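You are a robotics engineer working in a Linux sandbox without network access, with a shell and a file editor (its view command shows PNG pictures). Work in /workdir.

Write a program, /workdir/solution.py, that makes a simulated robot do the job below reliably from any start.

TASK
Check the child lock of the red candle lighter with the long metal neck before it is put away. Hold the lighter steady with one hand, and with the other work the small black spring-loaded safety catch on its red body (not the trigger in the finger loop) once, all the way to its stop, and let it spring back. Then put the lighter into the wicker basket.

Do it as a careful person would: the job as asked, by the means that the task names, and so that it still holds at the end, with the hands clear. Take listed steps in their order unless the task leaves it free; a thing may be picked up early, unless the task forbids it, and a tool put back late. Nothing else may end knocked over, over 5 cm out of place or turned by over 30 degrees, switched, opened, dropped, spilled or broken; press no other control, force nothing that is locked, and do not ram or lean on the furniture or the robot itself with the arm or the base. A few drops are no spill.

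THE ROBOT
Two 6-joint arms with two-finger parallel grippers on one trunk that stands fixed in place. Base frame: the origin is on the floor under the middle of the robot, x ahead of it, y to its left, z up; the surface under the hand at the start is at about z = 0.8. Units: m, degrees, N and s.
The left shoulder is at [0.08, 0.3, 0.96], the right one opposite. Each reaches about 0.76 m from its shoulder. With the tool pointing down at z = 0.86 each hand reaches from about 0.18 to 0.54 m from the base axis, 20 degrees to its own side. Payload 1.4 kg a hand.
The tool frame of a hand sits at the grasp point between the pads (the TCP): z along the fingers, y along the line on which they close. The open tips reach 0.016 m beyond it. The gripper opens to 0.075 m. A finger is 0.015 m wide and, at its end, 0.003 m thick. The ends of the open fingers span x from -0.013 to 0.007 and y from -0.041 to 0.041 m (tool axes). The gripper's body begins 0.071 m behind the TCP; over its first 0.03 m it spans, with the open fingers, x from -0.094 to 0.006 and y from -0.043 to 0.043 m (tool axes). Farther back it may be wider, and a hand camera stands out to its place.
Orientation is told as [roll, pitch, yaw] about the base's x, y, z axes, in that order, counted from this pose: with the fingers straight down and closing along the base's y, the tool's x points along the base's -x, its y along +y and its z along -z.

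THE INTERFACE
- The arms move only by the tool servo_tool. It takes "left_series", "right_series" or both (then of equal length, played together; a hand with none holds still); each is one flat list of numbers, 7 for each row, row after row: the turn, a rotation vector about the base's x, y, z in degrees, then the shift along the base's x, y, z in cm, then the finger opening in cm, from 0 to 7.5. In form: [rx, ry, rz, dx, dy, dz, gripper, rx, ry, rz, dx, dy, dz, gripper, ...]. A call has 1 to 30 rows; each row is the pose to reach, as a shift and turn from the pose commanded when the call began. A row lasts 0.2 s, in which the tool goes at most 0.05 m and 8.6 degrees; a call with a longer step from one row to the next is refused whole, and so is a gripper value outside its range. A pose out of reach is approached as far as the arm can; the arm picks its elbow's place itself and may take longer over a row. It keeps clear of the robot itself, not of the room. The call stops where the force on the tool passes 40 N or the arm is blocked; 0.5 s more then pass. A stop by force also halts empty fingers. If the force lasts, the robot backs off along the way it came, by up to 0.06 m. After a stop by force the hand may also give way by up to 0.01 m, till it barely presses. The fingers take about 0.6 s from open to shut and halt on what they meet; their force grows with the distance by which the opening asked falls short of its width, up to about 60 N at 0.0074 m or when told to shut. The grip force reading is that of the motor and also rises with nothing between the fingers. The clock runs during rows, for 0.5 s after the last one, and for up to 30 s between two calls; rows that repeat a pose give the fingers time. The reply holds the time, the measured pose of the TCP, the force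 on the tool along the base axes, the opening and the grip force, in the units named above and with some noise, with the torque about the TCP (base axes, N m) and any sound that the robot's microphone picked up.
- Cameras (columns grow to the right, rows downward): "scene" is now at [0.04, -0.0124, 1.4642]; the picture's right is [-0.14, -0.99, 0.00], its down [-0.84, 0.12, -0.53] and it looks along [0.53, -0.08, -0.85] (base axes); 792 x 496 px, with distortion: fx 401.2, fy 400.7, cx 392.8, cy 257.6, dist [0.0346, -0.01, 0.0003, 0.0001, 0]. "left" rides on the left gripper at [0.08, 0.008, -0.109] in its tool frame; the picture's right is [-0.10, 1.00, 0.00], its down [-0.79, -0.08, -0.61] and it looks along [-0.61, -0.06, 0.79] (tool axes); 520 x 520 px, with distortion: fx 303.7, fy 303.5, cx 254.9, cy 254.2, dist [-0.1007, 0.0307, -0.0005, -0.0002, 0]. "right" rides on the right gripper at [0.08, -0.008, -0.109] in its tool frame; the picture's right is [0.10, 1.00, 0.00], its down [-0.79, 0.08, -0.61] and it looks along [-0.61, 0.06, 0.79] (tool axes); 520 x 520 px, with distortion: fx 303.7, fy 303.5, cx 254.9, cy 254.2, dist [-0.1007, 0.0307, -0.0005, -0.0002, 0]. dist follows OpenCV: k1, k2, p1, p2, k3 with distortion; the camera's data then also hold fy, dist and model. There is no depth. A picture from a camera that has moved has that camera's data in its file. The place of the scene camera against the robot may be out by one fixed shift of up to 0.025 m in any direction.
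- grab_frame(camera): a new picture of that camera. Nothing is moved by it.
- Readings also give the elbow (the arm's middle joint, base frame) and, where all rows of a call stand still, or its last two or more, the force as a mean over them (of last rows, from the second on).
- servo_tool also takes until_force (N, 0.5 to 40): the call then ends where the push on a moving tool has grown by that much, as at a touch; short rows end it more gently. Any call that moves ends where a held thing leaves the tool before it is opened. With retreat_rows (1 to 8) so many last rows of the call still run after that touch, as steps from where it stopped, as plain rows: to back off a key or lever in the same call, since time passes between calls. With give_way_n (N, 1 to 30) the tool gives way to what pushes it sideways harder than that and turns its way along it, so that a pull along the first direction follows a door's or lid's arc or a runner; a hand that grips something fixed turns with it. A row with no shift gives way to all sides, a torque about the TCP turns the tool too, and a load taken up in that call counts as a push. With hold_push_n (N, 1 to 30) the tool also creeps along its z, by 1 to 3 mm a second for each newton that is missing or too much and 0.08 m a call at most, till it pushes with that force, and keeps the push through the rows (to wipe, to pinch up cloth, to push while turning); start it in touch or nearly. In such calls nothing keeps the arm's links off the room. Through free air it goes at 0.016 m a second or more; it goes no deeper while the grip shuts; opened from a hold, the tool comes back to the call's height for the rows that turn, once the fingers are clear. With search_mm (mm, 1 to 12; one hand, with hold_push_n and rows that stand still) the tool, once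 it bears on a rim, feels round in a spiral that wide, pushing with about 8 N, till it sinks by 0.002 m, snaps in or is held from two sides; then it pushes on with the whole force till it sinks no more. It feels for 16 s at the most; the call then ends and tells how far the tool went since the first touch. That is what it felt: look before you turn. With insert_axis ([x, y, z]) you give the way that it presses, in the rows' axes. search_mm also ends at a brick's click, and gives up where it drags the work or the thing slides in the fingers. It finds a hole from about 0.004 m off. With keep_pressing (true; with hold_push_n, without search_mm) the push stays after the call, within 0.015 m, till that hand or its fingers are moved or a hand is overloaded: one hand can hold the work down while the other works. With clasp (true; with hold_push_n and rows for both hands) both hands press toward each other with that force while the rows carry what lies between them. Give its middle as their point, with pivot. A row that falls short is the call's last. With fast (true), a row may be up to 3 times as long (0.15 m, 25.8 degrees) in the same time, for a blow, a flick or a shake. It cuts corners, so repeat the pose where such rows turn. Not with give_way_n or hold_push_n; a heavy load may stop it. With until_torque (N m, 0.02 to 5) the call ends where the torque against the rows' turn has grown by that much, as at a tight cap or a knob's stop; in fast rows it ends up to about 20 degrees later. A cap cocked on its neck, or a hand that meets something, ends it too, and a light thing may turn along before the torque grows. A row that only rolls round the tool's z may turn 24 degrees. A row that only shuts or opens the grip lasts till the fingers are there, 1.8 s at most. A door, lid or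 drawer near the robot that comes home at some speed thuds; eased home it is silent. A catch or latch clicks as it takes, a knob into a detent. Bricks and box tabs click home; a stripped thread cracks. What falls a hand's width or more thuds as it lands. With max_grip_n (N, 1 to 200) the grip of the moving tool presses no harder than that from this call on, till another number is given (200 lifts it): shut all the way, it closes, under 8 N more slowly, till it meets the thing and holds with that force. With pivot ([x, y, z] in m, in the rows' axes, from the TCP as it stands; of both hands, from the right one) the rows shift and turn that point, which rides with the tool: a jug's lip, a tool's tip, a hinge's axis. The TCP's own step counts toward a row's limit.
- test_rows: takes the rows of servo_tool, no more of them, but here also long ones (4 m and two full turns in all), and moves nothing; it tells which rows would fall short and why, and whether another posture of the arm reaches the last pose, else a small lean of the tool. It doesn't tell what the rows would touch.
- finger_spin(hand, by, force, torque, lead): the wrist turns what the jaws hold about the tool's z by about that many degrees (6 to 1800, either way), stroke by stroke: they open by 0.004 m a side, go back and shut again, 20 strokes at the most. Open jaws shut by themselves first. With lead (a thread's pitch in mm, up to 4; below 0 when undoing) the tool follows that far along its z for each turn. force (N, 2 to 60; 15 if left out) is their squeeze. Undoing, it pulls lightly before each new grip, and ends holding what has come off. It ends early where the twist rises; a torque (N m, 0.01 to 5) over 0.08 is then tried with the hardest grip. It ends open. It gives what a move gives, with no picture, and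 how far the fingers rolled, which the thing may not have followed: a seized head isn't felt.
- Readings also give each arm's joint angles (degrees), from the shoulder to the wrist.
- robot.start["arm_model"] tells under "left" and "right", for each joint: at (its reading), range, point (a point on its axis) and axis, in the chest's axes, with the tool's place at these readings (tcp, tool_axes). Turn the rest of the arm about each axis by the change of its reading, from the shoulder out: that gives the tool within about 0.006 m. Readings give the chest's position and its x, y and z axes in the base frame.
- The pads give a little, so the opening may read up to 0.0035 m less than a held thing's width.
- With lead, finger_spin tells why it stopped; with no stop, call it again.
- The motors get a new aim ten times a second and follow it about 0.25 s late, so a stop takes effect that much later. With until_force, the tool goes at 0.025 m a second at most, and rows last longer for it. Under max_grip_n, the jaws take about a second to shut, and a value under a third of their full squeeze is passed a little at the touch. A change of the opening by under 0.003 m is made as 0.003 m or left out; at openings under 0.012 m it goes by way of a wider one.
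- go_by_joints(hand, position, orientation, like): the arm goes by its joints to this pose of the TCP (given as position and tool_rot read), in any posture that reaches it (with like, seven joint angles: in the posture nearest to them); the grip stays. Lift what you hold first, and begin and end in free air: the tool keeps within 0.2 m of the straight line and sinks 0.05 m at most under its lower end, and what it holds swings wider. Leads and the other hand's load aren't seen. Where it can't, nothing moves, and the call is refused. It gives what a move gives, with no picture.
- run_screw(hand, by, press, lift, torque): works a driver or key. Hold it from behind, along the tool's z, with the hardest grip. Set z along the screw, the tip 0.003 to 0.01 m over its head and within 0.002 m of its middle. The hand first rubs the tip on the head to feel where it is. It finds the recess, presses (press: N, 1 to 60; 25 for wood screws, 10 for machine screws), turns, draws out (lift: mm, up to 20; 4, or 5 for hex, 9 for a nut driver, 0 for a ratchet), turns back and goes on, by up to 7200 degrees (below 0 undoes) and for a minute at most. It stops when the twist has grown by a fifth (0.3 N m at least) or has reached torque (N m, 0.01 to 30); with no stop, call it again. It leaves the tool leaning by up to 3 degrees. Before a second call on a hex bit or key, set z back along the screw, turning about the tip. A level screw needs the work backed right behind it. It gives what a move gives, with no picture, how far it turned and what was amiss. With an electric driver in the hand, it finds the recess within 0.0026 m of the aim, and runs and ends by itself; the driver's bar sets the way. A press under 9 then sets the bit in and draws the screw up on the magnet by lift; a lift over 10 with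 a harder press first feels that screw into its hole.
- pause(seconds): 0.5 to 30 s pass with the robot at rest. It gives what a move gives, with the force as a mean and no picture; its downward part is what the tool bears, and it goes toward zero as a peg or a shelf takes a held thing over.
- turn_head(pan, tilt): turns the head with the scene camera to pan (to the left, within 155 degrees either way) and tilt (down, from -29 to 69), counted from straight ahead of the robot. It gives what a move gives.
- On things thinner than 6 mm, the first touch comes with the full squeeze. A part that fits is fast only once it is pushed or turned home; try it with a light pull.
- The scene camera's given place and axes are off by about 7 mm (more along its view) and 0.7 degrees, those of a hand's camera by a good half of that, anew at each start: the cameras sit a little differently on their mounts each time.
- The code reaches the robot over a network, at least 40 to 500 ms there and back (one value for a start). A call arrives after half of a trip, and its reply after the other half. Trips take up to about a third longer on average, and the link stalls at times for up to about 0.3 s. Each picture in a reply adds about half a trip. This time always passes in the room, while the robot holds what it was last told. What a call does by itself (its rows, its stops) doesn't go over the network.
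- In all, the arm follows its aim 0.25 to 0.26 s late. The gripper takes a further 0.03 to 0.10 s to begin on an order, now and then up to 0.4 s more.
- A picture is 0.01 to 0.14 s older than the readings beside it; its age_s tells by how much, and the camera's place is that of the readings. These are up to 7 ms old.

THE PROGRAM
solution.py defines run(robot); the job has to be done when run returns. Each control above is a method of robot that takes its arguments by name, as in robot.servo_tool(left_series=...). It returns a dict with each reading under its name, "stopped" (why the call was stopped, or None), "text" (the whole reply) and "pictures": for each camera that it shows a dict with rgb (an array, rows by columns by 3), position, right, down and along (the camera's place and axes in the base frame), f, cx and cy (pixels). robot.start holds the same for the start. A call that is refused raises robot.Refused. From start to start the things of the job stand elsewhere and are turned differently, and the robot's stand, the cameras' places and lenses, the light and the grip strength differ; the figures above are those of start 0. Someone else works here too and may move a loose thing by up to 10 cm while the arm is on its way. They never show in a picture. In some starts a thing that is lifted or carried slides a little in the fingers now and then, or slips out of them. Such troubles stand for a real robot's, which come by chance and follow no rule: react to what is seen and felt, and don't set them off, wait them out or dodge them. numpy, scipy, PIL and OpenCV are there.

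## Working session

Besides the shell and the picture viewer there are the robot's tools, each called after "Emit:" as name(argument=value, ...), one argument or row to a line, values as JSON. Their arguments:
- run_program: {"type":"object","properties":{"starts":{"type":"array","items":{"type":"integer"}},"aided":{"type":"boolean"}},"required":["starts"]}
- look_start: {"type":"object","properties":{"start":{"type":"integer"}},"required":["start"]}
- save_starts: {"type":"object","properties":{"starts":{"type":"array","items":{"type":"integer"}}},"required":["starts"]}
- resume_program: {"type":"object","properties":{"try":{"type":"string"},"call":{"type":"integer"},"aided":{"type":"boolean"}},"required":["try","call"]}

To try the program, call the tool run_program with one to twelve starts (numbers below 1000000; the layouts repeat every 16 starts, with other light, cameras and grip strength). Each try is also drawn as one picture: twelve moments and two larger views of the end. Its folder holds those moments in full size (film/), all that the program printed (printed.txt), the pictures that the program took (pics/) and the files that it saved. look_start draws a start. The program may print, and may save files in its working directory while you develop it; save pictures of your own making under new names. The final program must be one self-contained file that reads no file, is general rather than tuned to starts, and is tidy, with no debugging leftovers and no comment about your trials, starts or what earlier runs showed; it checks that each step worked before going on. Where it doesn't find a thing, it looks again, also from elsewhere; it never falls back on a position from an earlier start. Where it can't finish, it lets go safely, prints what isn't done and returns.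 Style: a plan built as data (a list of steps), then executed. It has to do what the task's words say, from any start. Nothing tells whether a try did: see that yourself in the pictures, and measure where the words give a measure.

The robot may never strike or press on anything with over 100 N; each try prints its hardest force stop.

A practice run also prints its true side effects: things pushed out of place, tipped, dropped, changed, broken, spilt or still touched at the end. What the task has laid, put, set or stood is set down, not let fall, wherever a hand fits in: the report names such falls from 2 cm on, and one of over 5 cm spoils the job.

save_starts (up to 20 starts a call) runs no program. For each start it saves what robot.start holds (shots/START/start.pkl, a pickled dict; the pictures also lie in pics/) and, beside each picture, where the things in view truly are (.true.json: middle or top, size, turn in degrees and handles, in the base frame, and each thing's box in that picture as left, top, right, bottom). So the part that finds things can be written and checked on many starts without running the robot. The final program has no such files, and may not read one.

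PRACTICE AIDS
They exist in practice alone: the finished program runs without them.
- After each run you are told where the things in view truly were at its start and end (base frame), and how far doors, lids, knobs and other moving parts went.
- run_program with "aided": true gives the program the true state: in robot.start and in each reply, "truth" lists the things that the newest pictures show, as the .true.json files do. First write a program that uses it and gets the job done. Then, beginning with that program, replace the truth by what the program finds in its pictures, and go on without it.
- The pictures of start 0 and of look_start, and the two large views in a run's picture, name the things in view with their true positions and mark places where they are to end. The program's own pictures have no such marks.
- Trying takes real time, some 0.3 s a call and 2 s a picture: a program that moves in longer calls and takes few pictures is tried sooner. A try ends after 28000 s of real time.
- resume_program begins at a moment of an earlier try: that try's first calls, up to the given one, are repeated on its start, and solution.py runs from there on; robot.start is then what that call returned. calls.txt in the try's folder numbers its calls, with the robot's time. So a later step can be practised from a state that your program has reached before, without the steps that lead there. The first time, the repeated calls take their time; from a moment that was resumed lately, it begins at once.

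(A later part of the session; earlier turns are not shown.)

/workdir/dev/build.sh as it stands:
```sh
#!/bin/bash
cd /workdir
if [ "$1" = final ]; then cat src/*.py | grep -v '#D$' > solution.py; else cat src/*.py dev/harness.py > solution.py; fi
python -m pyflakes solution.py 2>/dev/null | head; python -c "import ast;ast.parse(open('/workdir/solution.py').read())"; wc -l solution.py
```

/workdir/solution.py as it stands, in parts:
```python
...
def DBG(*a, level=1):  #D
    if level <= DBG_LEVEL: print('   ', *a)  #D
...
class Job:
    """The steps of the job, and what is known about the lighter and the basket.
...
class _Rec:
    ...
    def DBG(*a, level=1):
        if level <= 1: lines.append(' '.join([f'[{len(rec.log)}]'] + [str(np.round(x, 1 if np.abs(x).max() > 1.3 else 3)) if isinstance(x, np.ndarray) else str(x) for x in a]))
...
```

Emit:
run_program(
  starts=[307,312,313,314,315,316,317,318,319],
)

```text
start 307: the program ran to its end; ended at 94 s after 64 calls; force stops 0; side effects: none; picture: runs/032_start307/film.png
truly, at the start (base frame, m): candle lighter middle [0.313, -0.056, 0.81], turned 94.0 degrees; lighter safety button middle [0.303, -0.106, 0.823], slid to -0.0 (shut 0.0, open 0.012); wicker basket middle [0.57, -0.07, 0.865], turned 90.0 degrees; stylus middle [0.543, 0.32, 0.805], turned 8.0 degrees; first table drawer middle [0.404, 0.317, 0.682], slid to 0.0 (shut 0.0, open 0.34); lighter trigger middle [0.325, -0.106, 0.81], slid to -0.0 (shut 0.0, open 0.008); candle snuffer middle [0.352, -0.5, 0.824], turned 0.0 degrees; lid middle [0.53, 0.5, 0.848], turned -80.0 degrees; clay mask jar middle [0.53, 0.5, 0.825], turned -80.0 degrees; sponge middle [0.52, -0.42, 0.816]; makeup brush middle [0.59, 0.415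, 0.816], turned 4.0 degrees; second table drawer middle [0.404, -0.155, 0.682], slid to 0.0 (shut 0.0, open 0.34); drinking glass middle [0.5, -0.6, 0.855], turned 0.0 degrees; screw-top bubble bath bottle middle [0.69, -0.37, 0.891], turned -90.0 degrees; third table drawer middle [0.404, -0.627, 0.682], slid to 0.0 (shut 0.0, open 0.34); candle lid middle [0.75, 0.13, 0.806], turned 0.0 degrees
truly, at the end (base frame, m): candle lighter middle [0.582, -0.065, 0.818], turned 96.0 degrees; lighter safety button middle [0.573, -0.115, 0.831], slid to -0.0 (shut 0.0, open 0.012); wicker basket middle [0.57, -0.07, 0.865], turned 90.0 degrees; candle snuffer middle [0.352, -0.5, 0.824], turned 0.0 degrees; sponge middle [0.52, -0.42, 0.816]; stylus middle [0.543, 0.32, 0.805], turned 8.0 degrees; first table drawer middle [0.404, 0.317, 0.682], slid to 0.0 (shut 0.0, open 0.34); second table drawer middle [0.404, -0.155, 0.682], slid to 0.0 (shut 0.0, open 0.34); makeup brush middle [0.59, 0.415, 0.816], turned 4.0 degrees; drinking glass middle [0.5, -0.6, 0.855], turned 0.0 degrees; lighter trigger middle [0.596, -0.114, 0.818], slid to -0.0 (shut 0.0, open 0.008); lid middle [0.69, -0.37, 0.978], turned -90.0 degrees; screw-top bubble bath bottle middle [0.69, -0.37, 0.891], turned -90.0 degrees; third table drawer middle [0.404, -0.627, 0.682], slid to 0.0 (shut 0.0, open 0.34)
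truly, parts that move: lighter safety button slides from 0 (shut) to 12 (open) mm: -0 at the start, -0 to 12 on the way, -0 at the end; first table drawer slides from 0 (shut) to 340 (open) mm: 0 at the start, 0 to 0 on the way, 0 at the end; lighter trigger slides from 0 (shut) to 8 (open) mm: -0 at the start, -0 to -0 on the way, -0 at the end; second table drawer slides from 0 (shut) to 340 (open) mm: 0 at the start, 0 to 0 on the way, 0 at the end; third table drawer slides from 0 (shut) to 340 (open) mm: 0 at the start, 0 to 0 on the way, 0 at the end
Trouble in 'hold the lighter steady': the lighter has been moved
Done.

start 312: the program ran to its end; ended at 155 s after 89 calls; force stops 0; side effects: none; picture: runs/032_start312/film.png
truly, at the start (base frame, m): candle lighter middle [0.352, 0.121, 0.81], turned 49.0 degrees; lighter safety button middle [0.31, 0.093, 0.823], slid to -0.0 (shut 0.0, open 0.012); wicker basket middle [0.6, 0.001, 0.865], turned 86.0 degrees; candle snuffer middle [0.402, -0.45, 0.824], turned 0.0 degrees; sponge middle [0.57, -0.37, 0.816]; first table drawer middle [0.454, 0.367, 0.682], slid to 0.0 (shut 0.0, open 0.34); lighter trigger middle [0.326, 0.077, 0.81], slid to -0.0 (shut 0.0, open 0.008); second table drawer middle [0.454, -0.105, 0.682], slid to 0.0 (shut 0.0, open 0.34); drinking glass middle [0.55, -0.55, 0.855], turned 0.0 degrees; lid middle [0.58, 0.55, 0.848], turned -80.0 degrees; clay mask jar middle [0.58, 0.55, 0.825], turned -80.0 degrees; makeup brush middle [0.64, 0.465, 0.816], turned 4.0 degrees; screw-top bubble bath bottle middle [0.74, -0.32, 0.891], turned -90.0 degrees; third table drawer middle [0.454, -0.577, 0.682], slid to 0.0 (shut 0.0, open 0.34); lid middle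 [0.74, -0.32, 0.978], turned -90.0 degrees; candle lid middle [0.8, 0.18, 0.806], turned 0.0 degrees
truly, at the end (base frame, m): candle lighter middle [0.631, -0.003, 0.818], turned 88.0 degrees; lighter safety button middle [0.615, -0.051, 0.831], slid to -0.0 (shut 0.0, open 0.012); wicker basket middle [0.6, 0.001, 0.865], turned 86.0 degrees; candle snuffer middle [0.402, -0.45, 0.824], turned 0.0 degrees; sponge middle [0.57, -0.37, 0.816]; first table drawer middle [0.454, 0.367, 0.682], slid to 0.0 (shut 0.0, open 0.34); stylus middle [0.593, 0.37, 0.805], turned 8.0 degrees; drinking glass middle [0.55, -0.55, 0.855], turned 0.0 degrees; lid middle [0.58, 0.55, 0.848], turned -80.0 degrees; clay mask jar middle [0.58, 0.55, 0.825], turned -80.0 degrees; second table drawer middle [0.454, -0.105, 0.682], slid to 0.0 (shut 0.0, open 0.34); third table drawer middle [0.454, -0.577, 0.682], slid to 0.0 (shut 0.0, open 0.34); makeup brush middle [0.64, 0.465, 0.816], turned 4.0 degrees; lid middle [0.74, -0.32, 0.978], turned -90.0 degrees; screw-top bubble bath bottle middle [0.74, -0.32, 0.891], turned -90.0 degrees; lighter trigger middle [0.638, -0.054, 0.818], slid to -0.0 (shut 0.0, open 0.008)
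truly, parts that move: lighter safety button slides from 0 (shut) to 12 (open) mm: -0 at the start, -0 to 12 on the way, -0 at the end; first table drawer slides from 0 (shut) to 340 (open) mm: 0 at the start, 0 to 0 on the way, 0 at the end; lighter trigger slides from 0 (shut) to 8 (open) mm: -0 at the start, -0 to -0 on the way, -0 at the end; second table drawer slides from 0 (shut) to 340 (open) mm: 0 at the start, 0 to 0 on the way, 0 at the end; third table drawer slides from 0 (shut) to 340 (open) mm: 0 at the start, 0 to 0 on the way, 0 at the end
Trouble in 'hold the lighter steady': the lighter has been moved
Done.

start 313: the program ran to its end; ended at 129 s after 78 calls; force stops 0; side effects: none; picture: runs/032_start313/film.png
truly, at the start (base frame, m): candle lighter middle [0.329, 0.087, 0.81], turned -98.0 degrees; lighter safety button middle [0.349, 0.134, 0.823], slid to -0.0 (shut 0.0, open 0.012); wicker basket middle [0.575, -0.038, 0.865], turned -88.0 degrees; candle snuffer middle [0.402, -0.45, 0.824], turned 0.0 degrees; lighter trigger middle [0.328, 0.138, 0.81], slid to -0.0 (shut 0.0, open 0.008); sponge middle [0.57, -0.37, 0.816]; stylus middle [0.593, 0.37, 0.805], turned 8.0 degrees; first table drawer middle [0.454, 0.367, 0.682], slid to 0.0 (shut 0.0, open 0.34); second table drawer middle [0.454, -0.105, 0.682], slid to 0.0 (shut 0.0, open 0.34); drinking glass middle [0.55, -0.55, 0.855], turned 0.0 degrees; lid middle [0.58, 0.55, 0.848], turned -80.0 degrees; clay mask jar middle [0.58, 0.55, 0.825], turned -80.0 degrees; makeup brush middle [0.64, 0.465, 0.816], turned 4.0 degrees; screw-top bubble bath bottle middle [0.74, -0.32, 0.891], turned -90.0 degrees; third table drawer middle [0.454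, -0.577, 0.682], slid to 0.0 (shut 0.0, open 0.34); lid middle [0.74, -0.32, 0.978], turned -90.0 degrees
truly, at the end (base frame, m): candle lighter middle [0.585, -0.037, 0.818], turned -89.0 degrees; lighter safety button middle [0.597, 0.012, 0.831], slid to -0.0 (shut 0.0, open 0.012); wicker basket middle [0.575, -0.038, 0.865], turned -88.0 degrees; candle snuffer middle [0.402, -0.45, 0.824], turned 0.0 degrees; sponge middle [0.57, -0.37, 0.816]; first table drawer middle [0.454, 0.367, 0.682], slid to 0.0 (shut 0.0, open 0.34); stylus middle [0.593, 0.37, 0.805], turned 8.0 degrees; drinking glass middle [0.55, -0.55, 0.855], turned 0.0 degrees; second table drawer middle [0.454, -0.105, 0.682], slid to 0.0 (shut 0.0, open 0.34); third table drawer middle [0.454, -0.577, 0.682], slid to 0.0 (shut 0.0, open 0.34); makeup brush middle [0.64, 0.465, 0.816], turned 4.0 degrees; lid middle [0.74, -0.32, 0.978], turned -90.0 degrees; lighter trigger middle [0.574, 0.013, 0.818], slid to -0.0 (shut 0.0, open 0.008); screw-top bubble bath bottle middle [0.74, -0.32, 0.891], turned -90.0 degrees
truly, parts that move: lighter safety button slides from 0 (shut) to 12 (open) mm: -0 at the start, -0 to 12 on the way, -0 at the end; lighter trigger slides from 0 (shut) to 8 (open) mm: -0 at the start, -0 to -0 on the way, -0 at the end; first table drawer slides from 0 (shut) to 340 (open) mm: 0 at the start, 0 to 0 on the way, 0 at the end; second table drawer slides from 0 (shut) to 340 (open) mm: 0 at the start, 0 to 0 on the way, 0 at the end; third table drawer slides from 0 (shut) to 340 (open) mm: 0 at the start, 0 to 0 on the way, 0 at the end
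Trouble in 'make room for both hands': the lighter has been moved
Done.

start 314: the program ran to its end; ended at 84 s after 59 calls; force stops 0; side effects: none; picture: runs/032_start314/film.png
truly, at the start (base frame, m): candle lighter middle [0.376, -0.036, 0.81], turned 104.0 degrees; lighter safety button middle [0.374, -0.087, 0.823], slid to -0.0 (shut 0.0, open 0.012); wicker basket middle [0.62, -0.07, 0.865], turned 90.0 degrees; candle snuffer middle [0.402, -0.5, 0.824], turned 0.0 degrees; first table drawer middle [0.454, 0.317, 0.682], slid to 0.0 (shut 0.0, open 0.34); stylus middle [0.593, 0.32, 0.805], turned 8.0 degrees; sponge middle [0.57, -0.42, 0.816]; lighter trigger middle [0.396, -0.083, 0.81], slid to -0.0 (shut 0.0, open 0.008); second table drawer middle [0.454, -0.155, 0.682], slid to 0.0 (shut 0.0, open 0.34); lid middle [0.58, 0.5, 0.848], turned -80.0 degrees; clay mask jar middle [0.58, 0.5, 0.825], turned -80.0 degrees; makeup brush middle [0.64, 0.415, 0.816], turned 4.0 degrees; drinking glass middle [0.55, -0.6, 0.855], turned 0.0 degrees; screw-top bubble bath bottle middle [0.74, -0.37, 0.891], turned -90.0 degrees; lid middle [0.74, -0.37, 0.978], turned -90.0 degrees; third table drawer middle [0.454, -0.627, 0.682], slid to 0.0 (shut 0.0, open 0.34)
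truly, at the end (base frame, m): candle lighter middle [0.668, -0.077, 0.818], turned 102.0 degrees; lighter safety button middle [0.666, -0.127, 0.831], slid to -0.0 (shut 0.0, open 0.012); wicker basket middle [0.62, -0.07, 0.865], turned 90.0 degrees; candle snuffer middle [0.402, -0.5, 0.824], turned 0.0 degrees; first table drawer middle [0.454, 0.317, 0.682], slid to 0.0 (shut 0.0, open 0.34); sponge middle [0.57, -0.42, 0.816]; stylus middle [0.593, 0.32, 0.805], turned 8.0 degrees; lid middle [0.58, 0.5, 0.848], turned -80.0 degrees; second table drawer middle [0.454, -0.155, 0.682], slid to 0.0 (shut 0.0, open 0.34); drinking glass middle [0.55, -0.6, 0.855], turned 0.0 degrees; makeup brush middle [0.64, 0.415, 0.816], turned 4.0 degrees; third table drawer middle [0.454, -0.627, 0.682], slid to 0.0 (shut 0.0, open 0.34); lid middle [0.74, -0.37, 0.978], turned -90.0 degrees; screw-top bubble bath bottle middle [0.74, -0.37, 0.891], turned -90.0 degrees; lighter trigger middle [0.688, -0.124, 0.818], slid to -0.0 (shut 0.0, open 0.008)
truly, parts that move: lighter safety button slides from 0 (shut) to 12 (open) mm: -0 at the start, -0 to 12 on the way, -0 at the end; first table drawer slides from 0 (shut) to 340 (open) mm: 0 at the start, 0 to 0 on the way, 0 at the end; lighter trigger slides from 0 (shut) to 8 (open) mm: -0 at the start, -0 to -0 on the way, -0 at the end; second table drawer slides from 0 (shut) to 340 (open) mm: 0 at the start, 0 to 0 on the way, 0 at the end; third table drawer slides from 0 (shut) to 340 (open) mm: 0 at the start, 0 to 0 on the way, 0 at the end
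Done.

start 315: the program ran to its end; ended at 96 s after 63 calls; force stops 0; side effects: none; picture: runs/032_start315/film.png
truly, at the start (base frame, m): candle lighter middle [0.279, 0.004, 0.81], turned -90.0 degrees; lighter safety button middle [0.292, 0.053, 0.823], slid to -0.0 (shut 0.0, open 0.012); wicker basket middle [0.611, -0.064, 0.865], turned -90.0 degrees; candle snuffer middle [0.402, -0.5, 0.824], turned 0.0 degrees; first table drawer middle [0.454, 0.317, 0.682], slid to 0.0 (shut 0.0, open 0.34); stylus middle [0.593, 0.32, 0.805], turned 8.0 degrees; sponge middle [0.57, -0.42, 0.816]; second table drawer middle [0.454, -0.155, 0.682], slid to 0.0 (shut 0.0, open 0.34); lid middle [0.58, 0.5, 0.848], turned -80.0 degrees; clay mask jar middle [0.58, 0.5, 0.825], turned -80.0 degrees; lighter trigger middle [0.27, 0.055, 0.81], slid to -0.0 (shut 0.0, open 0.008); makeup brush middle [0.64, 0.415, 0.816], turned 4.0 degrees; drinking glass middle [0.55, -0.6, 0.855], turned 0.0 degrees; screw-top bubble bath bottle middle [0.74, -0.37, 0.891], turned -90.0 degrees; lid middle [0.74, -0.37, 0.978], turned -90.0 degrees; third table drawer middle [0.454, -0.627, 0.682], slid to 0.0 (shut 0.0, open 0.34)
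truly, at the end (base frame, m): candle lighter middle [0.629, -0.065, 0.818], turned -90.0 degrees; lighter safety button middle [0.643, -0.016, 0.831], slid to -0.0 (shut 0.0, open 0.012); wicker basket middle [0.611, -0.064, 0.865], turned -90.0 degrees; candle snuffer middle [0.402, -0.5, 0.824], turned 0.0 degrees; first table drawer middle [0.454, 0.317, 0.682], slid to 0.0 (shut 0.0, open 0.34); sponge middle [0.57, -0.42, 0.816]; stylus middle [0.593, 0.32, 0.805], turned 8.0 degrees; lid middle [0.58, 0.5, 0.848], turned -80.0 degrees; second table drawer middle [0.454, -0.155, 0.682], slid to 0.0 (shut 0.0, open 0.34); drinking glass middle [0.55, -0.6, 0.855], turned 0.0 degrees; makeup brush middle [0.64, 0.415, 0.816], turned 4.0 degrees; third table drawer middle [0.454, -0.627, 0.682], slid to 0.0 (shut 0.0, open 0.34); lid middle [0.74, -0.37, 0.978], turned -90.0 degrees; screw-top bubble bath bottle middle [0.74, -0.37, 0.891], turned -90.0 degrees; lighter trigger middle [0.621, -0.014, 0.818], slid to -0.0 (shut 0.0, open 0.008)
truly, parts that move: lighter safety button slides from 0 (shut) to 12 (open) mm: -0 at the start, -0 to 12 on the way, -0 at the end; first table drawer slides from 0 (shut) to 340 (open) mm: 0 at the start, 0 to 0 on the way, 0 at the end; second table drawer slides from 0 (shut) to 340 (open) mm: 0 at the start, 0 to 0 on the way, 0 at the end; lighter trigger slides from 0 (shut) to 8 (open) mm: -0 at the start, -0 to -0 on the way, -0 at the end; third table drawer slides from 0 (shut) to 340 (open) mm: 0 at the start, 0 to 0 on the way, 0 at the end
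Trouble in 'pick the lighter up': the lighter has been moved
Done.

start 316: the program ran to its end; ended at 82 s after 56 calls; force stops 0; side effects: none; picture: runs/032_start316/film.png
truly, at the start (base frame, m): candle lighter middle [0.384, 0.028, 0.81], turned -77.0 degrees; lighter safety button middle [0.386, 0.079, 0.823], slid to -0.0 (shut 0.0, open 0.012); wicker basket middle [0.649, -0.136, 0.865], turned 92.0 degrees; candle snuffer middle [0.402, -0.5, 0.824], turned 0.0 degrees; stylus middle [0.593, 0.32, 0.805], turned 8.0 degrees; first table drawer middle [0.454, 0.317, 0.682], slid to 0.0 (shut 0.0, open 0.34); sponge middle [0.57, -0.42, 0.816]; lighter trigger middle [0.364, 0.075, 0.81], slid to -0.0 (shut 0.0, open 0.008); second table drawer middle [0.454, -0.155, 0.682], slid to 0.0 (shut 0.0, open 0.34); lid middle [0.58, 0.5, 0.848], turned -80.0 degrees; clay mask jar middle [0.58, 0.5, 0.825], turned -80.0 degrees; drinking glass middle [0.55, -0.6, 0.855], turned 0.0 degrees; screw-top bubble bath bottle middle [0.74, -0.37, 0.891], turned -90.0 degrees; lid middle [0.74, -0.37, 0.978], turned -90.0 degrees; third table drawer middle [0.454, -0.627, 0.682], slid to 0.0 (shut 0.0, open 0.34); candle lid middle [0.8, 0.13, 0.806], turned 0.0 degrees
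truly, at the end (base frame, m): candle lighter middle [0.669, -0.144, 0.818], turned -87.0 degrees; lighter safety button middle [0.68, -0.094, 0.831], slid to -0.0 (shut 0.0, open 0.012); wicker basket middle [0.649, -0.136, 0.865], turned 92.0 degrees; candle snuffer middle [0.402, -0.5, 0.824], turned 0.0 degrees; first table drawer middle [0.454, 0.317, 0.682], slid to 0.0 (shut 0.0, open 0.34); sponge middle [0.57, -0.42, 0.816]; stylus middle [0.593, 0.32, 0.805], turned 8.0 degrees; lid middle [0.58, 0.5, 0.848], turned -80.0 degrees; second table drawer middle [0.454, -0.155, 0.682], slid to 0.0 (shut 0.0, open 0.34); drinking glass middle [0.55, -0.6, 0.855], turned 0.0 degrees; makeup brush middle [0.64, 0.415, 0.816], turned 4.0 degrees; third table drawer middle [0.454, -0.627, 0.682], slid to 0.0 (shut 0.0, open 0.34); lid middle [0.74, -0.37, 0.978], turned -90.0 degrees; screw-top bubble bath bottle middle [0.74, -0.37, 0.891], turned -90.0 degrees; lighter trigger middle [0.657, -0.094, 0.818], slid to -0.0 (shut 0.0, open 0.008)
truly, parts that move: lighter safety button slides from 0 (shut) to 12 (open) mm: -0 at the start, -0 to 12 on the way, -0 at the end; first table drawer slides from 0 (shut) to 340 (open) mm: 0 at the start, 0 to 0 on the way, 0 at the end; lighter trigger slides from 0 (shut) to 8 (open) mm: -0 at the start, -0 to -0 on the way, -0 at the end; second table drawer slides from 0 (shut) to 340 (open) mm: 0 at the start, 0 to 0 on the way, 0 at the end; third table drawer slides from 0 (shut) to 340 (open) mm: 0 at the start, 0 to 0 on the way, 0 at the end
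Done.

start 317: the program ran to its end; ended at 83 s after 56 calls; force stops 0; side effects: none; picture: runs/032_start317/film.png
truly, at the start (base frame, m): candle lighter middle [0.327, -0.027, 0.81], turned -109.0 degrees; lighter safety button middle [0.355, 0.016, 0.823], slid to -0.0 (shut 0.0, open 0.012); wicker basket middle [0.62, -0.02, 0.865], turned 90.0 degrees; candle snuffer middle [0.402, -0.45, 0.824], turned 0.0 degrees; sponge middle [0.57, -0.37, 0.816]; first table drawer middle [0.454, 0.367, 0.682], slid to 0.0 (shut 0.0, open 0.34); stylus middle [0.593, 0.37, 0.805], turned 8.0 degrees; second table drawer middle [0.454, -0.105, 0.682], slid to 0.0 (shut 0.0, open 0.34); lighter trigger middle [0.334, 0.024, 0.81], slid to -0.0 (shut 0.0, open 0.008); drinking glass middle [0.55, -0.55, 0.855], turned 0.0 degrees; lid middle [0.58, 0.55, 0.848], turned -80.0 degrees; clay mask jar middle [0.58, 0.55, 0.825], turned -80.0 degrees; makeup brush middle [0.64, 0.465, 0.816], turned 4.0 degrees; third table drawer middle [0.454, -0.577, 0.682], slid to 0.0 (shut 0.0, open 0.34); screw-top bubble bath bottle middle [0.74, -0.32, 0.891], turned -90.0 degrees; lid middle [0.74, -0.32, 0.978], turned -90.0 degrees
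truly, at the end (base frame, m): candle lighter middle [0.653, -0.026, 0.818], turned -99.0 degrees; lighter safety button middle [0.674, 0.02, 0.831], slid to -0.0 (shut 0.0, open 0.012); wicker basket middle [0.62, -0.02, 0.865], turned 90.0 degrees; candle snuffer middle [0.402, -0.45, 0.824], turned 0.0 degrees; sponge middle [0.57, -0.37, 0.816]; first table drawer middle [0.454, 0.367, 0.682], slid to 0.0 (shut 0.0, open 0.34); stylus middle [0.593, 0.37, 0.805], turned 8.0 degrees; drinking glass middle [0.55, -0.55, 0.855], turned 0.0 degrees; second table drawer middle [0.454, -0.105, 0.682], slid to 0.0 (shut 0.0, open 0.34); third table drawer middle [0.454, -0.577, 0.682], slid to 0.0 (shut 0.0, open 0.34); makeup brush middle [0.64, 0.465, 0.816], turned 4.0 degrees; lid middle [0.74, -0.32, 0.978], turned -90.0 degrees; screw-top bubble bath bottle middle [0.74, -0.32, 0.891], turned -90.0 degrees
truly, parts that move: lighter safety button slides from 0 (shut) to 12 (open) mm: -0 at the start, -0 to 12 on the way, -0 at the end; first table drawer slides from 0 (shut) to 340 (open) mm: 0 at the start, 0 to 0 on the way, 0 at the end; second table drawer slides from 0 (shut) to 340 (open) mm: 0 at the start, 0 to 0 on the way, 0 at the end; lighter trigger slides from 0 (shut) to 8 (open) mm: -0 at the start, -0 to -0 on the way, -0 at the end; third table drawer slides from 0 (shut) to 340 (open) mm: 0 at the start, 0 to 0 on the way, 0 at the end
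Done.

start 318: the program ran to its end; ended at 106 s after 71 calls; force stops 0; side effects: none; picture: runs/032_start318/film.png
truly, at the start (base frame, m): candle lighter middle [0.294, -0.037, 0.81], turned 101.0 degrees; lighter safety button middle [0.291, -0.087, 0.823], slid to -0.0 (shut 0.0, open 0.012); wicker basket middle [0.56, 0.013, 0.865], turned -180.0 degrees; candle snuffer middle [0.352, -0.4, 0.824], turned 0.0 degrees; sponge middle [0.52, -0.32, 0.816]; stylus middle [0.543, 0.42, 0.805], turned 8.0 degrees; drinking glass middle [0.5, -0.5, 0.855], turned 0.0 degrees; first table drawer middle [0.404, 0.417, 0.682], slid to 0.0 (shut 0.0, open 0.34); lighter trigger middle [0.313, -0.084, 0.81], slid to -0.0 (shut 0.0, open 0.008); screw-top bubble bath bottle middle [0.69, -0.27, 0.891], turned -90.0 degrees; third table drawer middle [0.404, -0.527, 0.682], slid to 0.0 (shut 0.0, open 0.34); lid middle [0.69, -0.27, 0.978], turned -90.0 degrees; second table drawer middle [0.404, -0.055, 0.682], slid to 0.0 (shut 0.0, open 0.34); makeup brush middle [0.59, 0.515, 0.816], turned 4.0 degrees; candle lid middle [0.75, 0.23, 0.806], turned 0.0 degrees; towel warmer door middle [0.637, -0.586, 0.999], turned to 0.0 degrees (shut 0.0, open 110.0)
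truly, at the end (base frame, m): candle lighter middle [0.589, 0.042, 0.818], turned 143.0 degrees; lighter safety button middle [0.62, 0.002, 0.831], slid to -0.0 (shut 0.0, open 0.012); wicker basket middle [0.56, 0.013, 0.865], turned -180.0 degrees; candle snuffer middle [0.352, -0.4, 0.824], turned 0.0 degrees; sponge middle [0.52, -0.32, 0.816]; drinking glass middle [0.5, -0.5, 0.855], turned 0.0 degrees; first table drawer middle [0.404, 0.417, 0.682], slid to 0.0 (shut 0.0, open 0.34); third table drawer middle [0.404, -0.527, 0.682], slid to 0.0 (shut 0.0, open 0.34); lid middle [0.53, 0.6, 0.848], turned -80.0 degrees; clay mask jar middle [0.53, 0.6, 0.825], turned -80.0 degrees; lid middle [0.69, -0.27, 0.978], turned -90.0 degrees; screw-top bubble bath bottle middle [0.69, -0.27, 0.891], turned -90.0 degrees; second table drawer middle [0.404, -0.055, 0.682], slid to 0.0 (shut 0.0, open 0.34); towel warmer door middle [0.637, -0.586, 0.999], turned to 0.0 degrees (shut 0.0, open 110.0); lighter trigger middle [0.634, 0.019, 0.818], slid to -0.0 (shut 0.0, open 0.008); candle lid middle [0.75, 0.23, 0.806], turned 0.0 degrees
truly, parts that move: lighter safety button slides from 0 (shut) to 12 (open) mm: -0 at the start, -0 to 12 on the way, -0 at the end; first table drawer slides from 0 (shut) to 340 (open) mm: 0 at the start, 0 to 0 on the way, 0 at the end; lighter trigger slides from 0 (shut) to 8 (open) mm: -0 at the start, -0 to -0 on the way, -0 at the end; third table drawer slides from 0 (shut) to 340 (open) mm: 0 at the start, 0 to 0 on the way, 0 at the end; second table drawer slides from 0 (shut) to 340 (open) mm: 0 at the start, 0 to 0 on the way, 0 at the end; towel warmer door turns from 0 (shut) to 110 (open) degrees: 0 at the start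, 0 to 0 on the way, 0 at the end
Done.

start 319: the program ran to its end; ended at 130 s after 75 calls; force stops 0; side effects: none; picture: runs/032_start319/film.png
truly, at the start (base frame, m): candle lighter middle [0.245, -0.051, 0.81], turned 69.0 degrees; lighter safety button middle [0.216, -0.092, 0.823], slid to -0.0 (shut 0.0, open 0.012); wicker basket middle [0.54, -0.014, 0.865], turned -96.0 degrees; sponge middle [0.52, -0.37, 0.816]; candle snuffer middle [0.352, -0.45, 0.824], turned 0.0 degrees; stylus middle [0.543, 0.37, 0.805], turned 8.0 degrees; first table drawer middle [0.404, 0.367, 0.682], slid to 0.0 (shut 0.0, open 0.34); lighter trigger middle [0.236, -0.101, 0.81], slid to -0.0 (shut 0.0, open 0.008); drinking glass middle [0.5, -0.55, 0.855], turned 0.0 degrees; second table drawer middle [0.404, -0.105, 0.682], slid to 0.0 (shut 0.0, open 0.34); lid middle [0.53, 0.55, 0.848], turned -80.0 degrees; makeup brush middle [0.59, 0.465, 0.816], turned 4.0 degrees; clay mask jar middle [0.53, 0.55, 0.825], turned -80.0 degrees; screw-top bubble bath bottle middle [0.69, -0.32, 0.891], turned -90.0 degrees; lid middle [0.69, -0.32, 0.978], turned -90.0 degrees; third table drawer middle [0.404, -0.577, 0.682], slid to 0.0 (shut 0.0, open 0.34)
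truly, at the end (base frame, m): candle lighter middle [0.588, -0.027, 0.818], turned 75.0 degrees; lighter safety button middle [0.562, -0.07, 0.831], slid to -0.0 (shut 0.0, open 0.012); wicker basket middle [0.54, -0.014, 0.865], turned -96.0 degrees; candle snuffer middle [0.352, -0.45, 0.824], turned 0.0 degrees; sponge middle [0.52, -0.37, 0.816]; stylus middle [0.543, 0.37, 0.805], turned 8.0 degrees; first table drawer middle [0.404, 0.367, 0.682], slid to 0.0 (shut 0.0, open 0.34); drinking glass middle [0.5, -0.55, 0.855], turned 0.0 degrees; lid middle [0.53, 0.55, 0.848], turned -80.0 degrees; clay mask jar middle [0.53, 0.55, 0.825], turned -80.0 degrees; second table drawer middle [0.404, -0.105, 0.682], slid to 0.0 (shut 0.0, open 0.34); makeup brush middle [0.59, 0.465, 0.816], turned 4.0 degrees; third table drawer middle [0.404, -0.577, 0.682], slid to 0.0 (shut 0.0, open 0.34); lid middle [0.69, -0.32, 0.978], turned -90.0 degrees; screw-top bubble bath bottle middle [0.69, -0.32, 0.891], turned -90.0 degrees; lighter trigger middle [0.583, -0.078, 0.818], slid to -0.0 (shut 0.0, open 0.008)
truly, parts that move: lighter safety button slides from 0 (shut) to 12 (open) mm: -0 at the start, -0 to 12 on the way, -0 at the end; first table drawer slides from 0 (shut) to 340 (open) mm: 0 at the start, 0 to 0 on the way, 0 at the end; lighter trigger slides from 0 (shut) to 8 (open) mm: -0 at the start, -0 to -0 on the way, -0 at the end; second table drawer slides from 0 (shut) to 340 (open) mm: 0 at the start, 0 to 0 on the way, 0 at the end; third table drawer slides from 0 (shut) to 340 (open) mm: 0 at the start, 0 to 0 on the way, 0 at the end; towel warmer door turns from 0 (shut) to 110 (open) degrees: 0 at the start, 0 to 0 on the way, 0 at the end
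Trouble in 'make room for both hands': the lighter has been moved
      STOP 46 stopped in row 4 (right hand): the held thing left the tool; the comma
Trouble in 'carry it over the basket': the lighter has slipped out of the fingers
Done.
```

```bash
cd /workdir && grep -H "first sight" runs/032*/dbg.txt | sed 's/runs.032_start//; s/.dbg.txt//' | cut -c1-130 | awk '{print}' | grep -E "none|307|312" ; echo; sed -n '/== pick the lighter up/,$p' runs/032_start319/dbg.txt | cut -c1-170 | head -40; cat dev/t12.py | head -20
```

```text
307:[4] first sight left q 0.77 error [ 74.5 -13.   -9. ] shift [ 74.5 -13.   -9. ] twist [3.8 4.4 5.3]
307:[10] first sight left q 0.85 error [ 15.1  39.3 -11.5] shift [ 15.1  39.3 -11.5] twist [3.5 5.  2.2]
307:[18] first sight right q 0.97 error [12.2  3.  -0.5] shift [12.2  3.  -0.5] twist [-1.124 -1.241  0.273]
307:[42] first sight right q 0.95 error [ 5.3 -2.1 -1.1] shift [19.6  1.5 -3.1] twist [-2.6 -0.7  0.1]
312:[4] first sight left q 0.84 error [-9.4  7.9 -1.5] shift [-9.4  7.9 -1.5] twist [-1.1  0.1 -2.5]
312:[19] first sight left q 0.92 error [-18.4 -83.7   1.8] shift [-27.9 -77.    0.9] twist [-0.1 -1.  -1.4]
312:[25] first sight left q 0.90 error [2.2 1.1 0.4] shift [-7.3  7.8 -0.5] twist [-0.5  1.  -2.8]
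312:[39] first sight left q 0.89 error [2.5 2.8 1.4] shift [-5.5  9.4  0.9] twist [-0.8 -1.  -2.9]
312:[48] first sight right q 0.97 error [-9.5  4.1 -3.9] shift [-9.5  4.1 -3.9] twist [-1.8 -0.6 -1.5]
312:[67] first sight left q 0.95 error [-9.5  0.6 -1.7] shift [-14.5  10.9  -1.6] twist [-0.9 -2.  -3.2]

[35] == pick the lighter up
[35] carry ('carry', 'right', -1, 0) [21.6  0.2  5.6] [ 0.085 -0.033 -0.996]
[35] with room [0. 0.] [[ 44.7  75.9 291.3]]
[37] first sight right q 0.96 error [-5.1 -2.3 -1.7] shift [11.6  6.4 -1.7] twist [-1.  -0.7 -2.1]
[37] with room [0. 0.] [[ 44.5  77.7 291.9]]
[37] room [ 44.5  77.7 290.2]
[40] touch [0.349 0.04  0.951] strain 8 F [-1.0, -0.7, 9.7]
[41] shows 1.0 0.0
[43] == carry it over the basket
[44] load q 0.69 slid [  7.7   5.2 -11.6] [6.7 5.6 0.4] gap 0.0073
[45] basket 109 agrees 1.00 refit 1.00 [ 0.575 -0.435 -0.01 ]
[45] believed [-0.137  0.246  0.05 ]
[45] delivery slack 30 [-0.019 -0.002 -0.001 -0.431 -0.121  0.012]
      STOP 46 stopped in row 4 (right hand): the held thing left the tool; the comma
Trouble in 'carry it over the basket': the lighter has slipped out of the fingers
[48] == find the lighter again
[49] survey lighter [ 0.334 -0.065  0.81 ] 45.4 up 1 basket [ 0.555 -0.004  0.8  ] 83.8 edge 0.212
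[49] == pick the lighter up
[49] carry ('carry', 'left', 1, 0) [41.   0.9  4.8] [ 0.132 -0.19  -0.973]
[49] with room [8.9 5.4] [[ 34.   43.9 149.9]]
[51] first sight left q 0.88 error [ 1.1 -6.3  8.3] shift [17.7 11.8  1.8] twist [ 3.2 -2.7 -1.3]
[51] with room [9.7 4.7] [[ 35.2  43.3 148.8]]
[51] room [ 29.2  23.3 134.5]
[56] touch [-0.3  1.4  4. ] strain 8 F [-1.1, 0.7, 4.0]
[57] shows 1.0 0.0
[59] == carry it over the basket
[61] basket 98 agrees 0.99 refit 0.99 [ 0.833 -0.235 -0.275]
[61] believed [-0.069  0.201  0.037]
[61] delivery slack 28 [-0.01  -0.03  -0.178 -0.296 -0.055 -0.   ]
[62] == set it down in the basket
[64] basket 78 agrees 1.00 refit 1.00 [-0.427  0.881  0.043]
[64] believed [-0.009  0.015  0.191]
[64] delivery slack 28 [-0.01  -0.03  -0.178 -0.296 -0.055 -0.   ]
[67] bear down 0.015 strain 16 [0.1, -0.9, 4.7]
[68] floor [ 5.1 -5.9  1.7] F [-6.5, 4.4, 0.9]
[72] == see that it lies in the basket
[74] in basket? [-0.072 -0.03   0.021]
Done.
import glob,pickle,sys,numpy as np
for run in sorted(sum((glob.glob(a) for a in sys.argv[1:]),[])):
    st,log=pickle.load(open(run+'/log.pkl','rb')); s=''; mx=0
    for k,((n,kw),r) in enumerate(log):
        if n!='servo_tool': continue
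        h='left' if 'left_series' in kw else 'right'; g=kw[h+'_series'][-1]
        if kw.get('max_grip_n',200)<200 : s+=f" | {k+1} {kw['max_grip_n']}: {r[h+'_finger_gap']*1000:.1f} {r[h+'_finger_force']:.0f}N Fz{r[h+'_wrist_force'][2]:.0f}"
        elif g==0: mx=max(mx,r[h+'_finger_force'])
    print(run[5:],'full %.0f'%mx,s)
```

View /workdir/runs/032_start307/film.png

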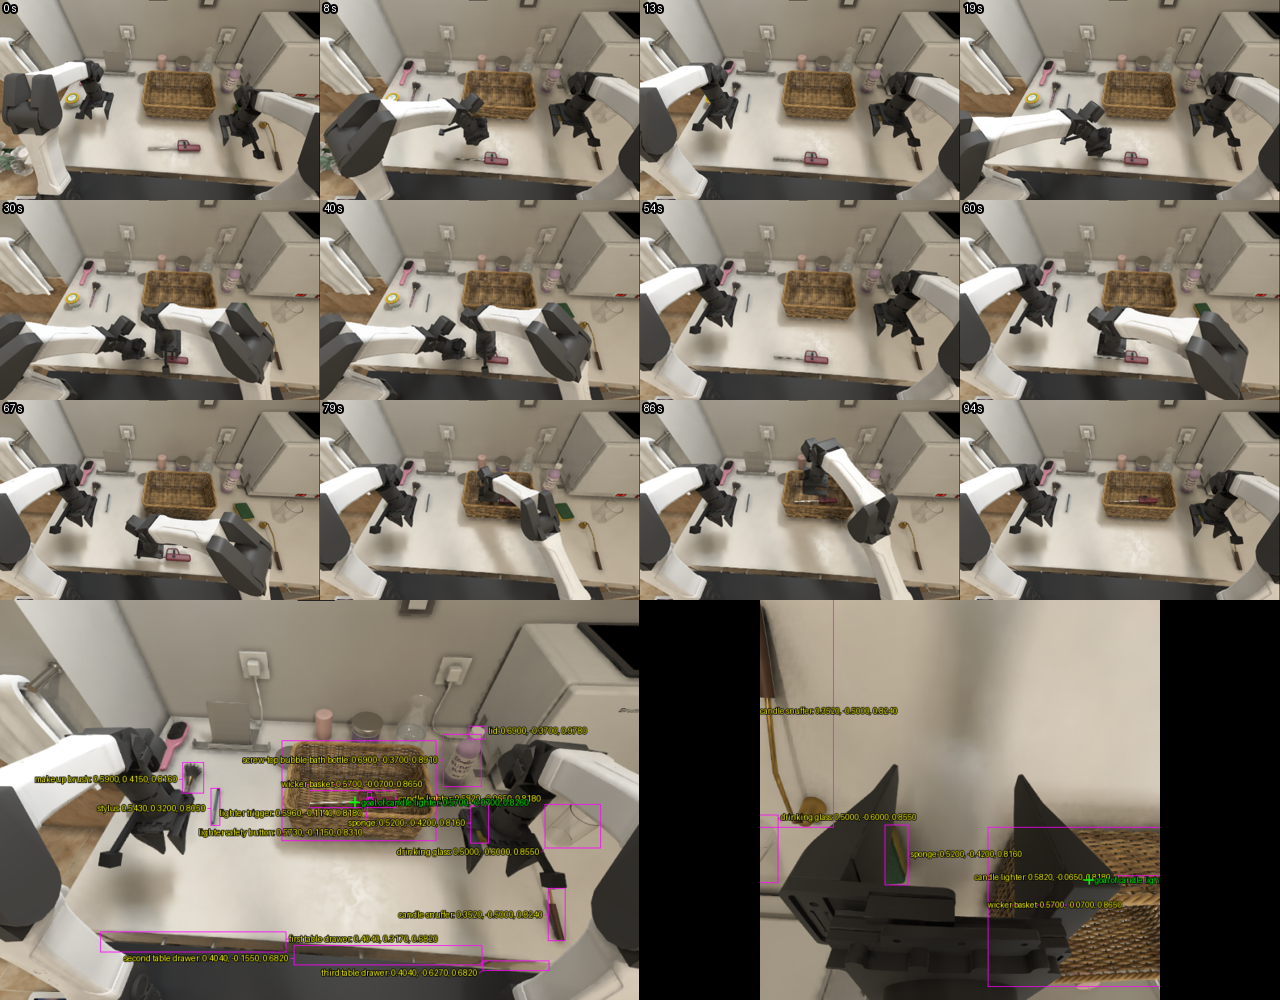

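```bash
cd /workdir && dev/build.sh && cat >> solution.py <<'EOF'
_fs = Job.first_sight; _n = [0]
def _forced(self, arm, held):
    _n[0] += 1
    if _n[0] % 2: DBG('forced miss'); return False
    try: return _fs(self, arm, held)
    except Trouble: _n[0] = 0; raise
Job.first_sight = _forced
EOF
```

```text
1587 solution.py
```

Emit:
run_program(
  starts=[0,1,4,15],
  aided=true,
)

```text
start 0: the program ran to its end; ended at 107 s after 65 calls; force stops 0; side effects: none; picture: runs/033_start0/film.png
truly, at the start (base frame, m): candle lighter middle [0.341, 0.056, 0.81], turned 101.0 degrees; lighter safety button middle [0.337, 0.006, 0.823], slid to -0.0 (shut 0.0, open 0.012); wicker basket middle [0.67, 0.03, 0.865], turned 90.0 degrees; candle snuffer middle [0.452, -0.4, 0.824], turned 0.0 degrees; sponge middle [0.62, -0.32, 0.816]; first table drawer middle [0.504, 0.417, 0.682], slid to 0.0 (shut 0.0, open 0.34); drinking glass middle [0.6, -0.5, 0.855], turned 0.0 degrees; stylus middle [0.643, 0.42, 0.805], turned 8.0 degrees; lighter trigger middle [0.36, 0.009, 0.81], slid to -0.0 (shut 0.0, open 0.008); third table drawer middle [0.504, -0.527, 0.682], slid to 0.0 (shut 0.0, open 0.34); second table drawer middle [0.504, -0.055, 0.682], slid to 0.0 (shut 0.0, open 0.34); lid middle [0.63, 0.6, 0.848], turned -80.0 degrees; clay mask jar middle [0.63, 0.6, 0.825], turned -80.0 degrees; screw-top bubble bath bottle middle [0.79, -0.27, 0.891], turned -90.0 degrees; makeup brush middle [0.69, 0.515, 0.816], turned 4.0 degrees; lid middle [0.79, -0.27, 0.978], turned -90.0 degrees
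truly, at the end (base frame, m): candle lighter middle [0.674, 0.028, 0.818], turned -85.0 degrees; lighter safety button middle [0.683, 0.078, 0.831], slid to -0.0 (shut 0.0, open 0.012); wicker basket middle [0.67, 0.03, 0.865], turned 90.0 degrees; candle snuffer middle [0.452, -0.4, 0.824], turned 0.0 degrees; sponge middle [0.62, -0.32, 0.816]; first table drawer middle [0.504, 0.417, 0.682], slid to 0.0 (shut 0.0, open 0.34); drinking glass middle [0.6, -0.5, 0.855], turned 0.0 degrees; stylus middle [0.643, 0.42, 0.805], turned 8.0 degrees; third table drawer middle [0.504, -0.527, 0.682], slid to 0.0 (shut 0.0, open 0.34); second table drawer middle [0.504, -0.055, 0.682], slid to 0.0 (shut 0.0, open 0.34); lighter trigger middle [0.661, 0.077, 0.818], slid to -0.0 (shut 0.0, open 0.008); makeup brush middle [0.69, 0.515, 0.816], turned 4.0 degrees
truly, parts that move: lighter safety button slides from 0 (shut) to 12 (open) mm: -0 at the start, -0 to 12 on the way, -0 at the end; first table drawer slides from 0 (shut) to 340 (open) mm: 0 at the start, 0 to 0 on the way, 0 at the end; lighter trigger slides from 0 (shut) to 8 (open) mm: -0 at the start, -0 to -0 on the way, -0 at the end; third table drawer slides from 0 (shut) to 340 (open) mm: 0 at the start, 0 to 0 on the way, 0 at the end; second table drawer slides from 0 (shut) to 340 (open) mm: 0 at the start, 0 to 0 on the way, 0 at the end
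Done.

start 1: the program ran to its end; ended at 143 s after 80 calls; force stops 0; side effects: none; picture: runs/033_start1/film.png
truly, at the start (base frame, m): candle lighter middle [0.382, -0.088, 0.81], turned -115.0 degrees; lighter safety button middle [0.415, -0.049, 0.823], slid to -0.0 (shut 0.0, open 0.012); wicker basket middle [0.67, -0.02, 0.865], turned 90.0 degrees; candle snuffer middle [0.452, -0.45, 0.824], turned 0.0 degrees; first table drawer middle [0.504, 0.367, 0.682], slid to 0.0 (shut 0.0, open 0.34); sponge middle [0.62, -0.37, 0.816]; stylus middle [0.643, 0.37, 0.805], turned 8.0 degrees; lighter trigger middle [0.395, -0.038, 0.81], slid to -0.0 (shut 0.0, open 0.008); second table drawer middle [0.504, -0.105, 0.682], slid to 0.0 (shut 0.0, open 0.34); drinking glass middle [0.6, -0.55, 0.855], turned 0.0 degrees; lid middle [0.63, 0.55, 0.848], turned -80.0 degrees; clay mask jar middle [0.63, 0.55, 0.825], turned -80.0 degrees; third table drawer middle [0.504, -0.577, 0.682], slid to 0.0 (shut 0.0, open 0.34); screw-top bubble bath bottle middle [0.79, -0.32, 0.891], turned -90.0 degrees; lid middle [0.79, -0.32, 0.978], turned -90.0 degrees
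truly, at the end (base frame, m): candle lighter middle [0.68, -0.017, 0.818], turned -95.0 degrees; lighter safety button middle [0.698, 0.031, 0.831], slid to -0.0 (shut 0.0, open 0.012); wicker basket middle [0.67, -0.02, 0.865], turned 90.0 degrees; candle snuffer middle [0.452, -0.45, 0.824], turned 0.0 degrees; sponge middle [0.62, -0.37, 0.816]; first table drawer middle [0.504, 0.367, 0.682], slid to 0.0 (shut 0.0, open 0.34); stylus middle [0.643, 0.37, 0.805], turned 8.0 degrees; drinking glass middle [0.6, -0.55, 0.855], turned 0.0 degrees; second table drawer middle [0.504, -0.105, 0.682], slid to 0.0 (shut 0.0, open 0.34); third table drawer middle [0.504, -0.577, 0.682], slid to 0.0 (shut 0.0, open 0.34); makeup brush middle [0.69, 0.465, 0.816], turned 4.0 degrees
truly, parts that move: lighter safety button slides from 0 (shut) to 12 (open) mm: -0 at the start, -0 to 12 on the way, -0 at the end; first table drawer slides from 0 (shut) to 340 (open) mm: 0 at the start, 0 to 0 on the way, 0 at the end; lighter trigger slides from 0 (shut) to 8 (open) mm: -0 at the start, -0 to -0 on the way, -0 at the end; second table drawer slides from 0 (shut) to 340 (open) mm: 0 at the start, 0 to 0 on the way, 0 at the end; third table drawer slides from 0 (shut) to 340 (open) mm: 0 at the start, 0 to 0 on the way, 0 at the end
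Done.

start 4: the program ran to its end; ended at 163 s after 96 calls; force stops 0; side effects: none; picture: runs/033_start4/film.png
truly, at the start (base frame, m): candle lighter middle [0.329, -0.053, 0.81], turned -153.0 degrees; lighter safety button middle [0.379, -0.042, 0.823], slid to -0.0 (shut 0.0, open 0.012); wicker basket middle [0.594, -0.089, 0.865], turned -88.0 degrees; first table drawer middle [0.454, 0.317, 0.682], slid to 0.0 (shut 0.0, open 0.34); stylus middle [0.593, 0.32, 0.805], turned 8.0 degrees; candle snuffer middle [0.402, -0.5, 0.824], turned 0.0 degrees; lid middle [0.58, 0.5, 0.848], turned -80.0 degrees; clay mask jar middle [0.58, 0.5, 0.825], turned -80.0 degrees; second table drawer middle [0.454, -0.155, 0.682], slid to 0.0 (shut 0.0, open 0.34); sponge middle [0.57, -0.42, 0.816]; lighter trigger middle [0.37, -0.021, 0.81], slid to -0.0 (shut 0.0, open 0.008); makeup brush middle [0.64, 0.415, 0.816], turned 4.0 degrees; drinking glass middle [0.55, -0.6, 0.855], turned 0.0 degrees; third table drawer middle [0.454, -0.627, 0.682], slid to 0.0 (shut 0.0, open 0.34); screw-top bubble bath bottle middle [0.74, -0.37, 0.891], turned -90.0 degrees; candle lid middle [0.8, 0.13, 0.806], turned 0.0 degrees
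truly, at the end (base frame, m): candle lighter middle [0.588, -0.09, 0.818], turned -89.0 degrees; lighter safety button middle [0.6, -0.04, 0.831], slid to -0.0 (shut 0.0, open 0.012); wicker basket middle [0.594, -0.089, 0.865], turned -88.0 degrees; candle snuffer middle [0.402, -0.5, 0.824], turned 0.0 degrees; first table drawer middle [0.454, 0.317, 0.682], slid to 0.0 (shut 0.0, open 0.34); sponge middle [0.57, -0.42, 0.816]; stylus middle [0.593, 0.32, 0.805], turned 8.0 degrees; second table drawer middle [0.454, -0.155, 0.682], slid to 0.0 (shut 0.0, open 0.34); drinking glass middle [0.55, -0.6, 0.855], turned 0.0 degrees; makeup brush middle [0.64, 0.415, 0.816], turned 4.0 degrees; lighter trigger middle [0.578, -0.039, 0.818], slid to -0.0 (shut 0.0, open 0.008); third table drawer middle [0.454, -0.627, 0.682], slid to 0.0 (shut 0.0, open 0.34); lid middle [0.74, -0.37, 0.978], turned -90.0 degrees; screw-top bubble bath bottle middle [0.74, -0.37, 0.891], turned -90.0 degrees
truly, parts that move: lighter safety button slides from 0 (shut) to 12 (open) mm: -0 at the start, -0 to 12 on the way, -0 at the end; first table drawer slides from 0 (shut) to 340 (open) mm: 0 at the start, 0 to 0 on the way, 0 at the end; second table drawer slides from 0 (shut) to 340 (open) mm: 0 at the start, 0 to 0 on the way, 0 at the end; lighter trigger slides from 0 (shut) to 8 (open) mm: -0 at the start, -0 to -0 on the way, -0 at the end; third table drawer slides from 0 (shut) to 340 (open) mm: 0 at the start, 0 to 0 on the way, 0 at the end
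      STOP 65 stopped in row 3 (right hand): the held thing left the tool; the comma
Trouble in 'pick the lighter up': the lighter has slipped out of the fingers
Done.

start 15: the program ran to its end; ended at 143 s after 92 calls; force stops 0; side effects: none; picture: runs/033_start15/film.png
truly, at the start (base frame, m): candle lighter middle [0.245, -0.051, 0.81], turned 69.0 degrees; lighter safety button middle [0.216, -0.092, 0.823], slid to -0.0 (shut 0.0, open 0.012); wicker basket middle [0.54, -0.014, 0.865], turned -96.0 degrees; sponge middle [0.52, -0.37, 0.816]; candle snuffer middle [0.352, -0.45, 0.824], turned 0.0 degrees; stylus middle [0.543, 0.37, 0.805], turned 8.0 degrees; first table drawer middle [0.404, 0.367, 0.682], slid to 0.0 (shut 0.0, open 0.34); lighter trigger middle [0.236, -0.101, 0.81], slid to -0.0 (shut 0.0, open 0.008); drinking glass middle [0.5, -0.55, 0.855], turned 0.0 degrees; second table drawer middle [0.404, -0.105, 0.682], slid to 0.0 (shut 0.0, open 0.34); lid middle [0.53, 0.55, 0.848], turned -80.0 degrees; makeup brush middle [0.59, 0.465, 0.816], turned 4.0 degrees; clay mask jar middle [0.53, 0.55, 0.825], turned -80.0 degrees; screw-top bubble bath bottle middle [0.69, -0.32, 0.891], turned -90.0 degrees; lid middle [0.69, -0.32, 0.978], turned -90.0 degrees; third table drawer middle [0.404, -0.577, 0.682], slid to 0.0 (shut 0.0, open 0.34)
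truly, at the end (base frame, m): candle lighter middle [0.567, -0.02, 0.818], turned 88.0 degrees; lighter safety button middle [0.552, -0.068, 0.831], slid to -0.0 (shut 0.0, open 0.012); wicker basket middle [0.54, -0.014, 0.865], turned -96.0 degrees; candle snuffer middle [0.352, -0.45, 0.824], turned 0.0 degrees; sponge middle [0.52, -0.37, 0.816]; stylus middle [0.543, 0.37, 0.805], turned 8.0 degrees; first table drawer middle [0.404, 0.367, 0.682], slid to 0.0 (shut 0.0, open 0.34); drinking glass middle [0.5, -0.55, 0.855], turned 0.0 degrees; lid middle [0.53, 0.55, 0.848], turned -80.0 degrees; clay mask jar middle [0.53, 0.55, 0.825], turned -80.0 degrees; makeup brush middle [0.59, 0.465, 0.816], turned 4.0 degrees; second table drawer middle [0.404, -0.105, 0.682], slid to 0.0 (shut 0.0, open 0.34); lid middle [0.69, -0.32, 0.978], turned -90.0 degrees; screw-top bubble bath bottle middle [0.69, -0.32, 0.891], turned -90.0 degrees; third table drawer middle [0.404, -0.577, 0.682], slid to 0.0 (shut 0.0, open 0.34); lighter trigger middle [0.574, -0.071, 0.818], slid to -0.0 (shut 0.0, open 0.008)
truly, parts that move: lighter safety button slides from 0 (shut) to 12 (open) mm: -0 at the start, -0 to 12 on the way, -0 at the end; first table drawer slides from 0 (shut) to 340 (open) mm: 0 at the start, 0 to 0 on the way, 0 at the end; lighter trigger slides from 0 (shut) to 8 (open) mm: -0 at the start, -0 to -0 on the way, -0 at the end; second table drawer slides from 0 (shut) to 340 (open) mm: 0 at the start, 0 to 0 on the way, 0 at the end; third table drawer slides from 0 (shut) to 340 (open) mm: 0 at the start, 0 to 0 on the way, 0 at the end; towel warmer door turns from 0 (shut) to 110 (open) degrees: 0 at the start, 0 to 0 on the way, 0 at the end
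      STOP 63 stopped in row 3 (right hand): the held thing left the tool; the comma
Trouble in 'pick the lighter up': the lighter has slipped out of the fingers
Done.
```

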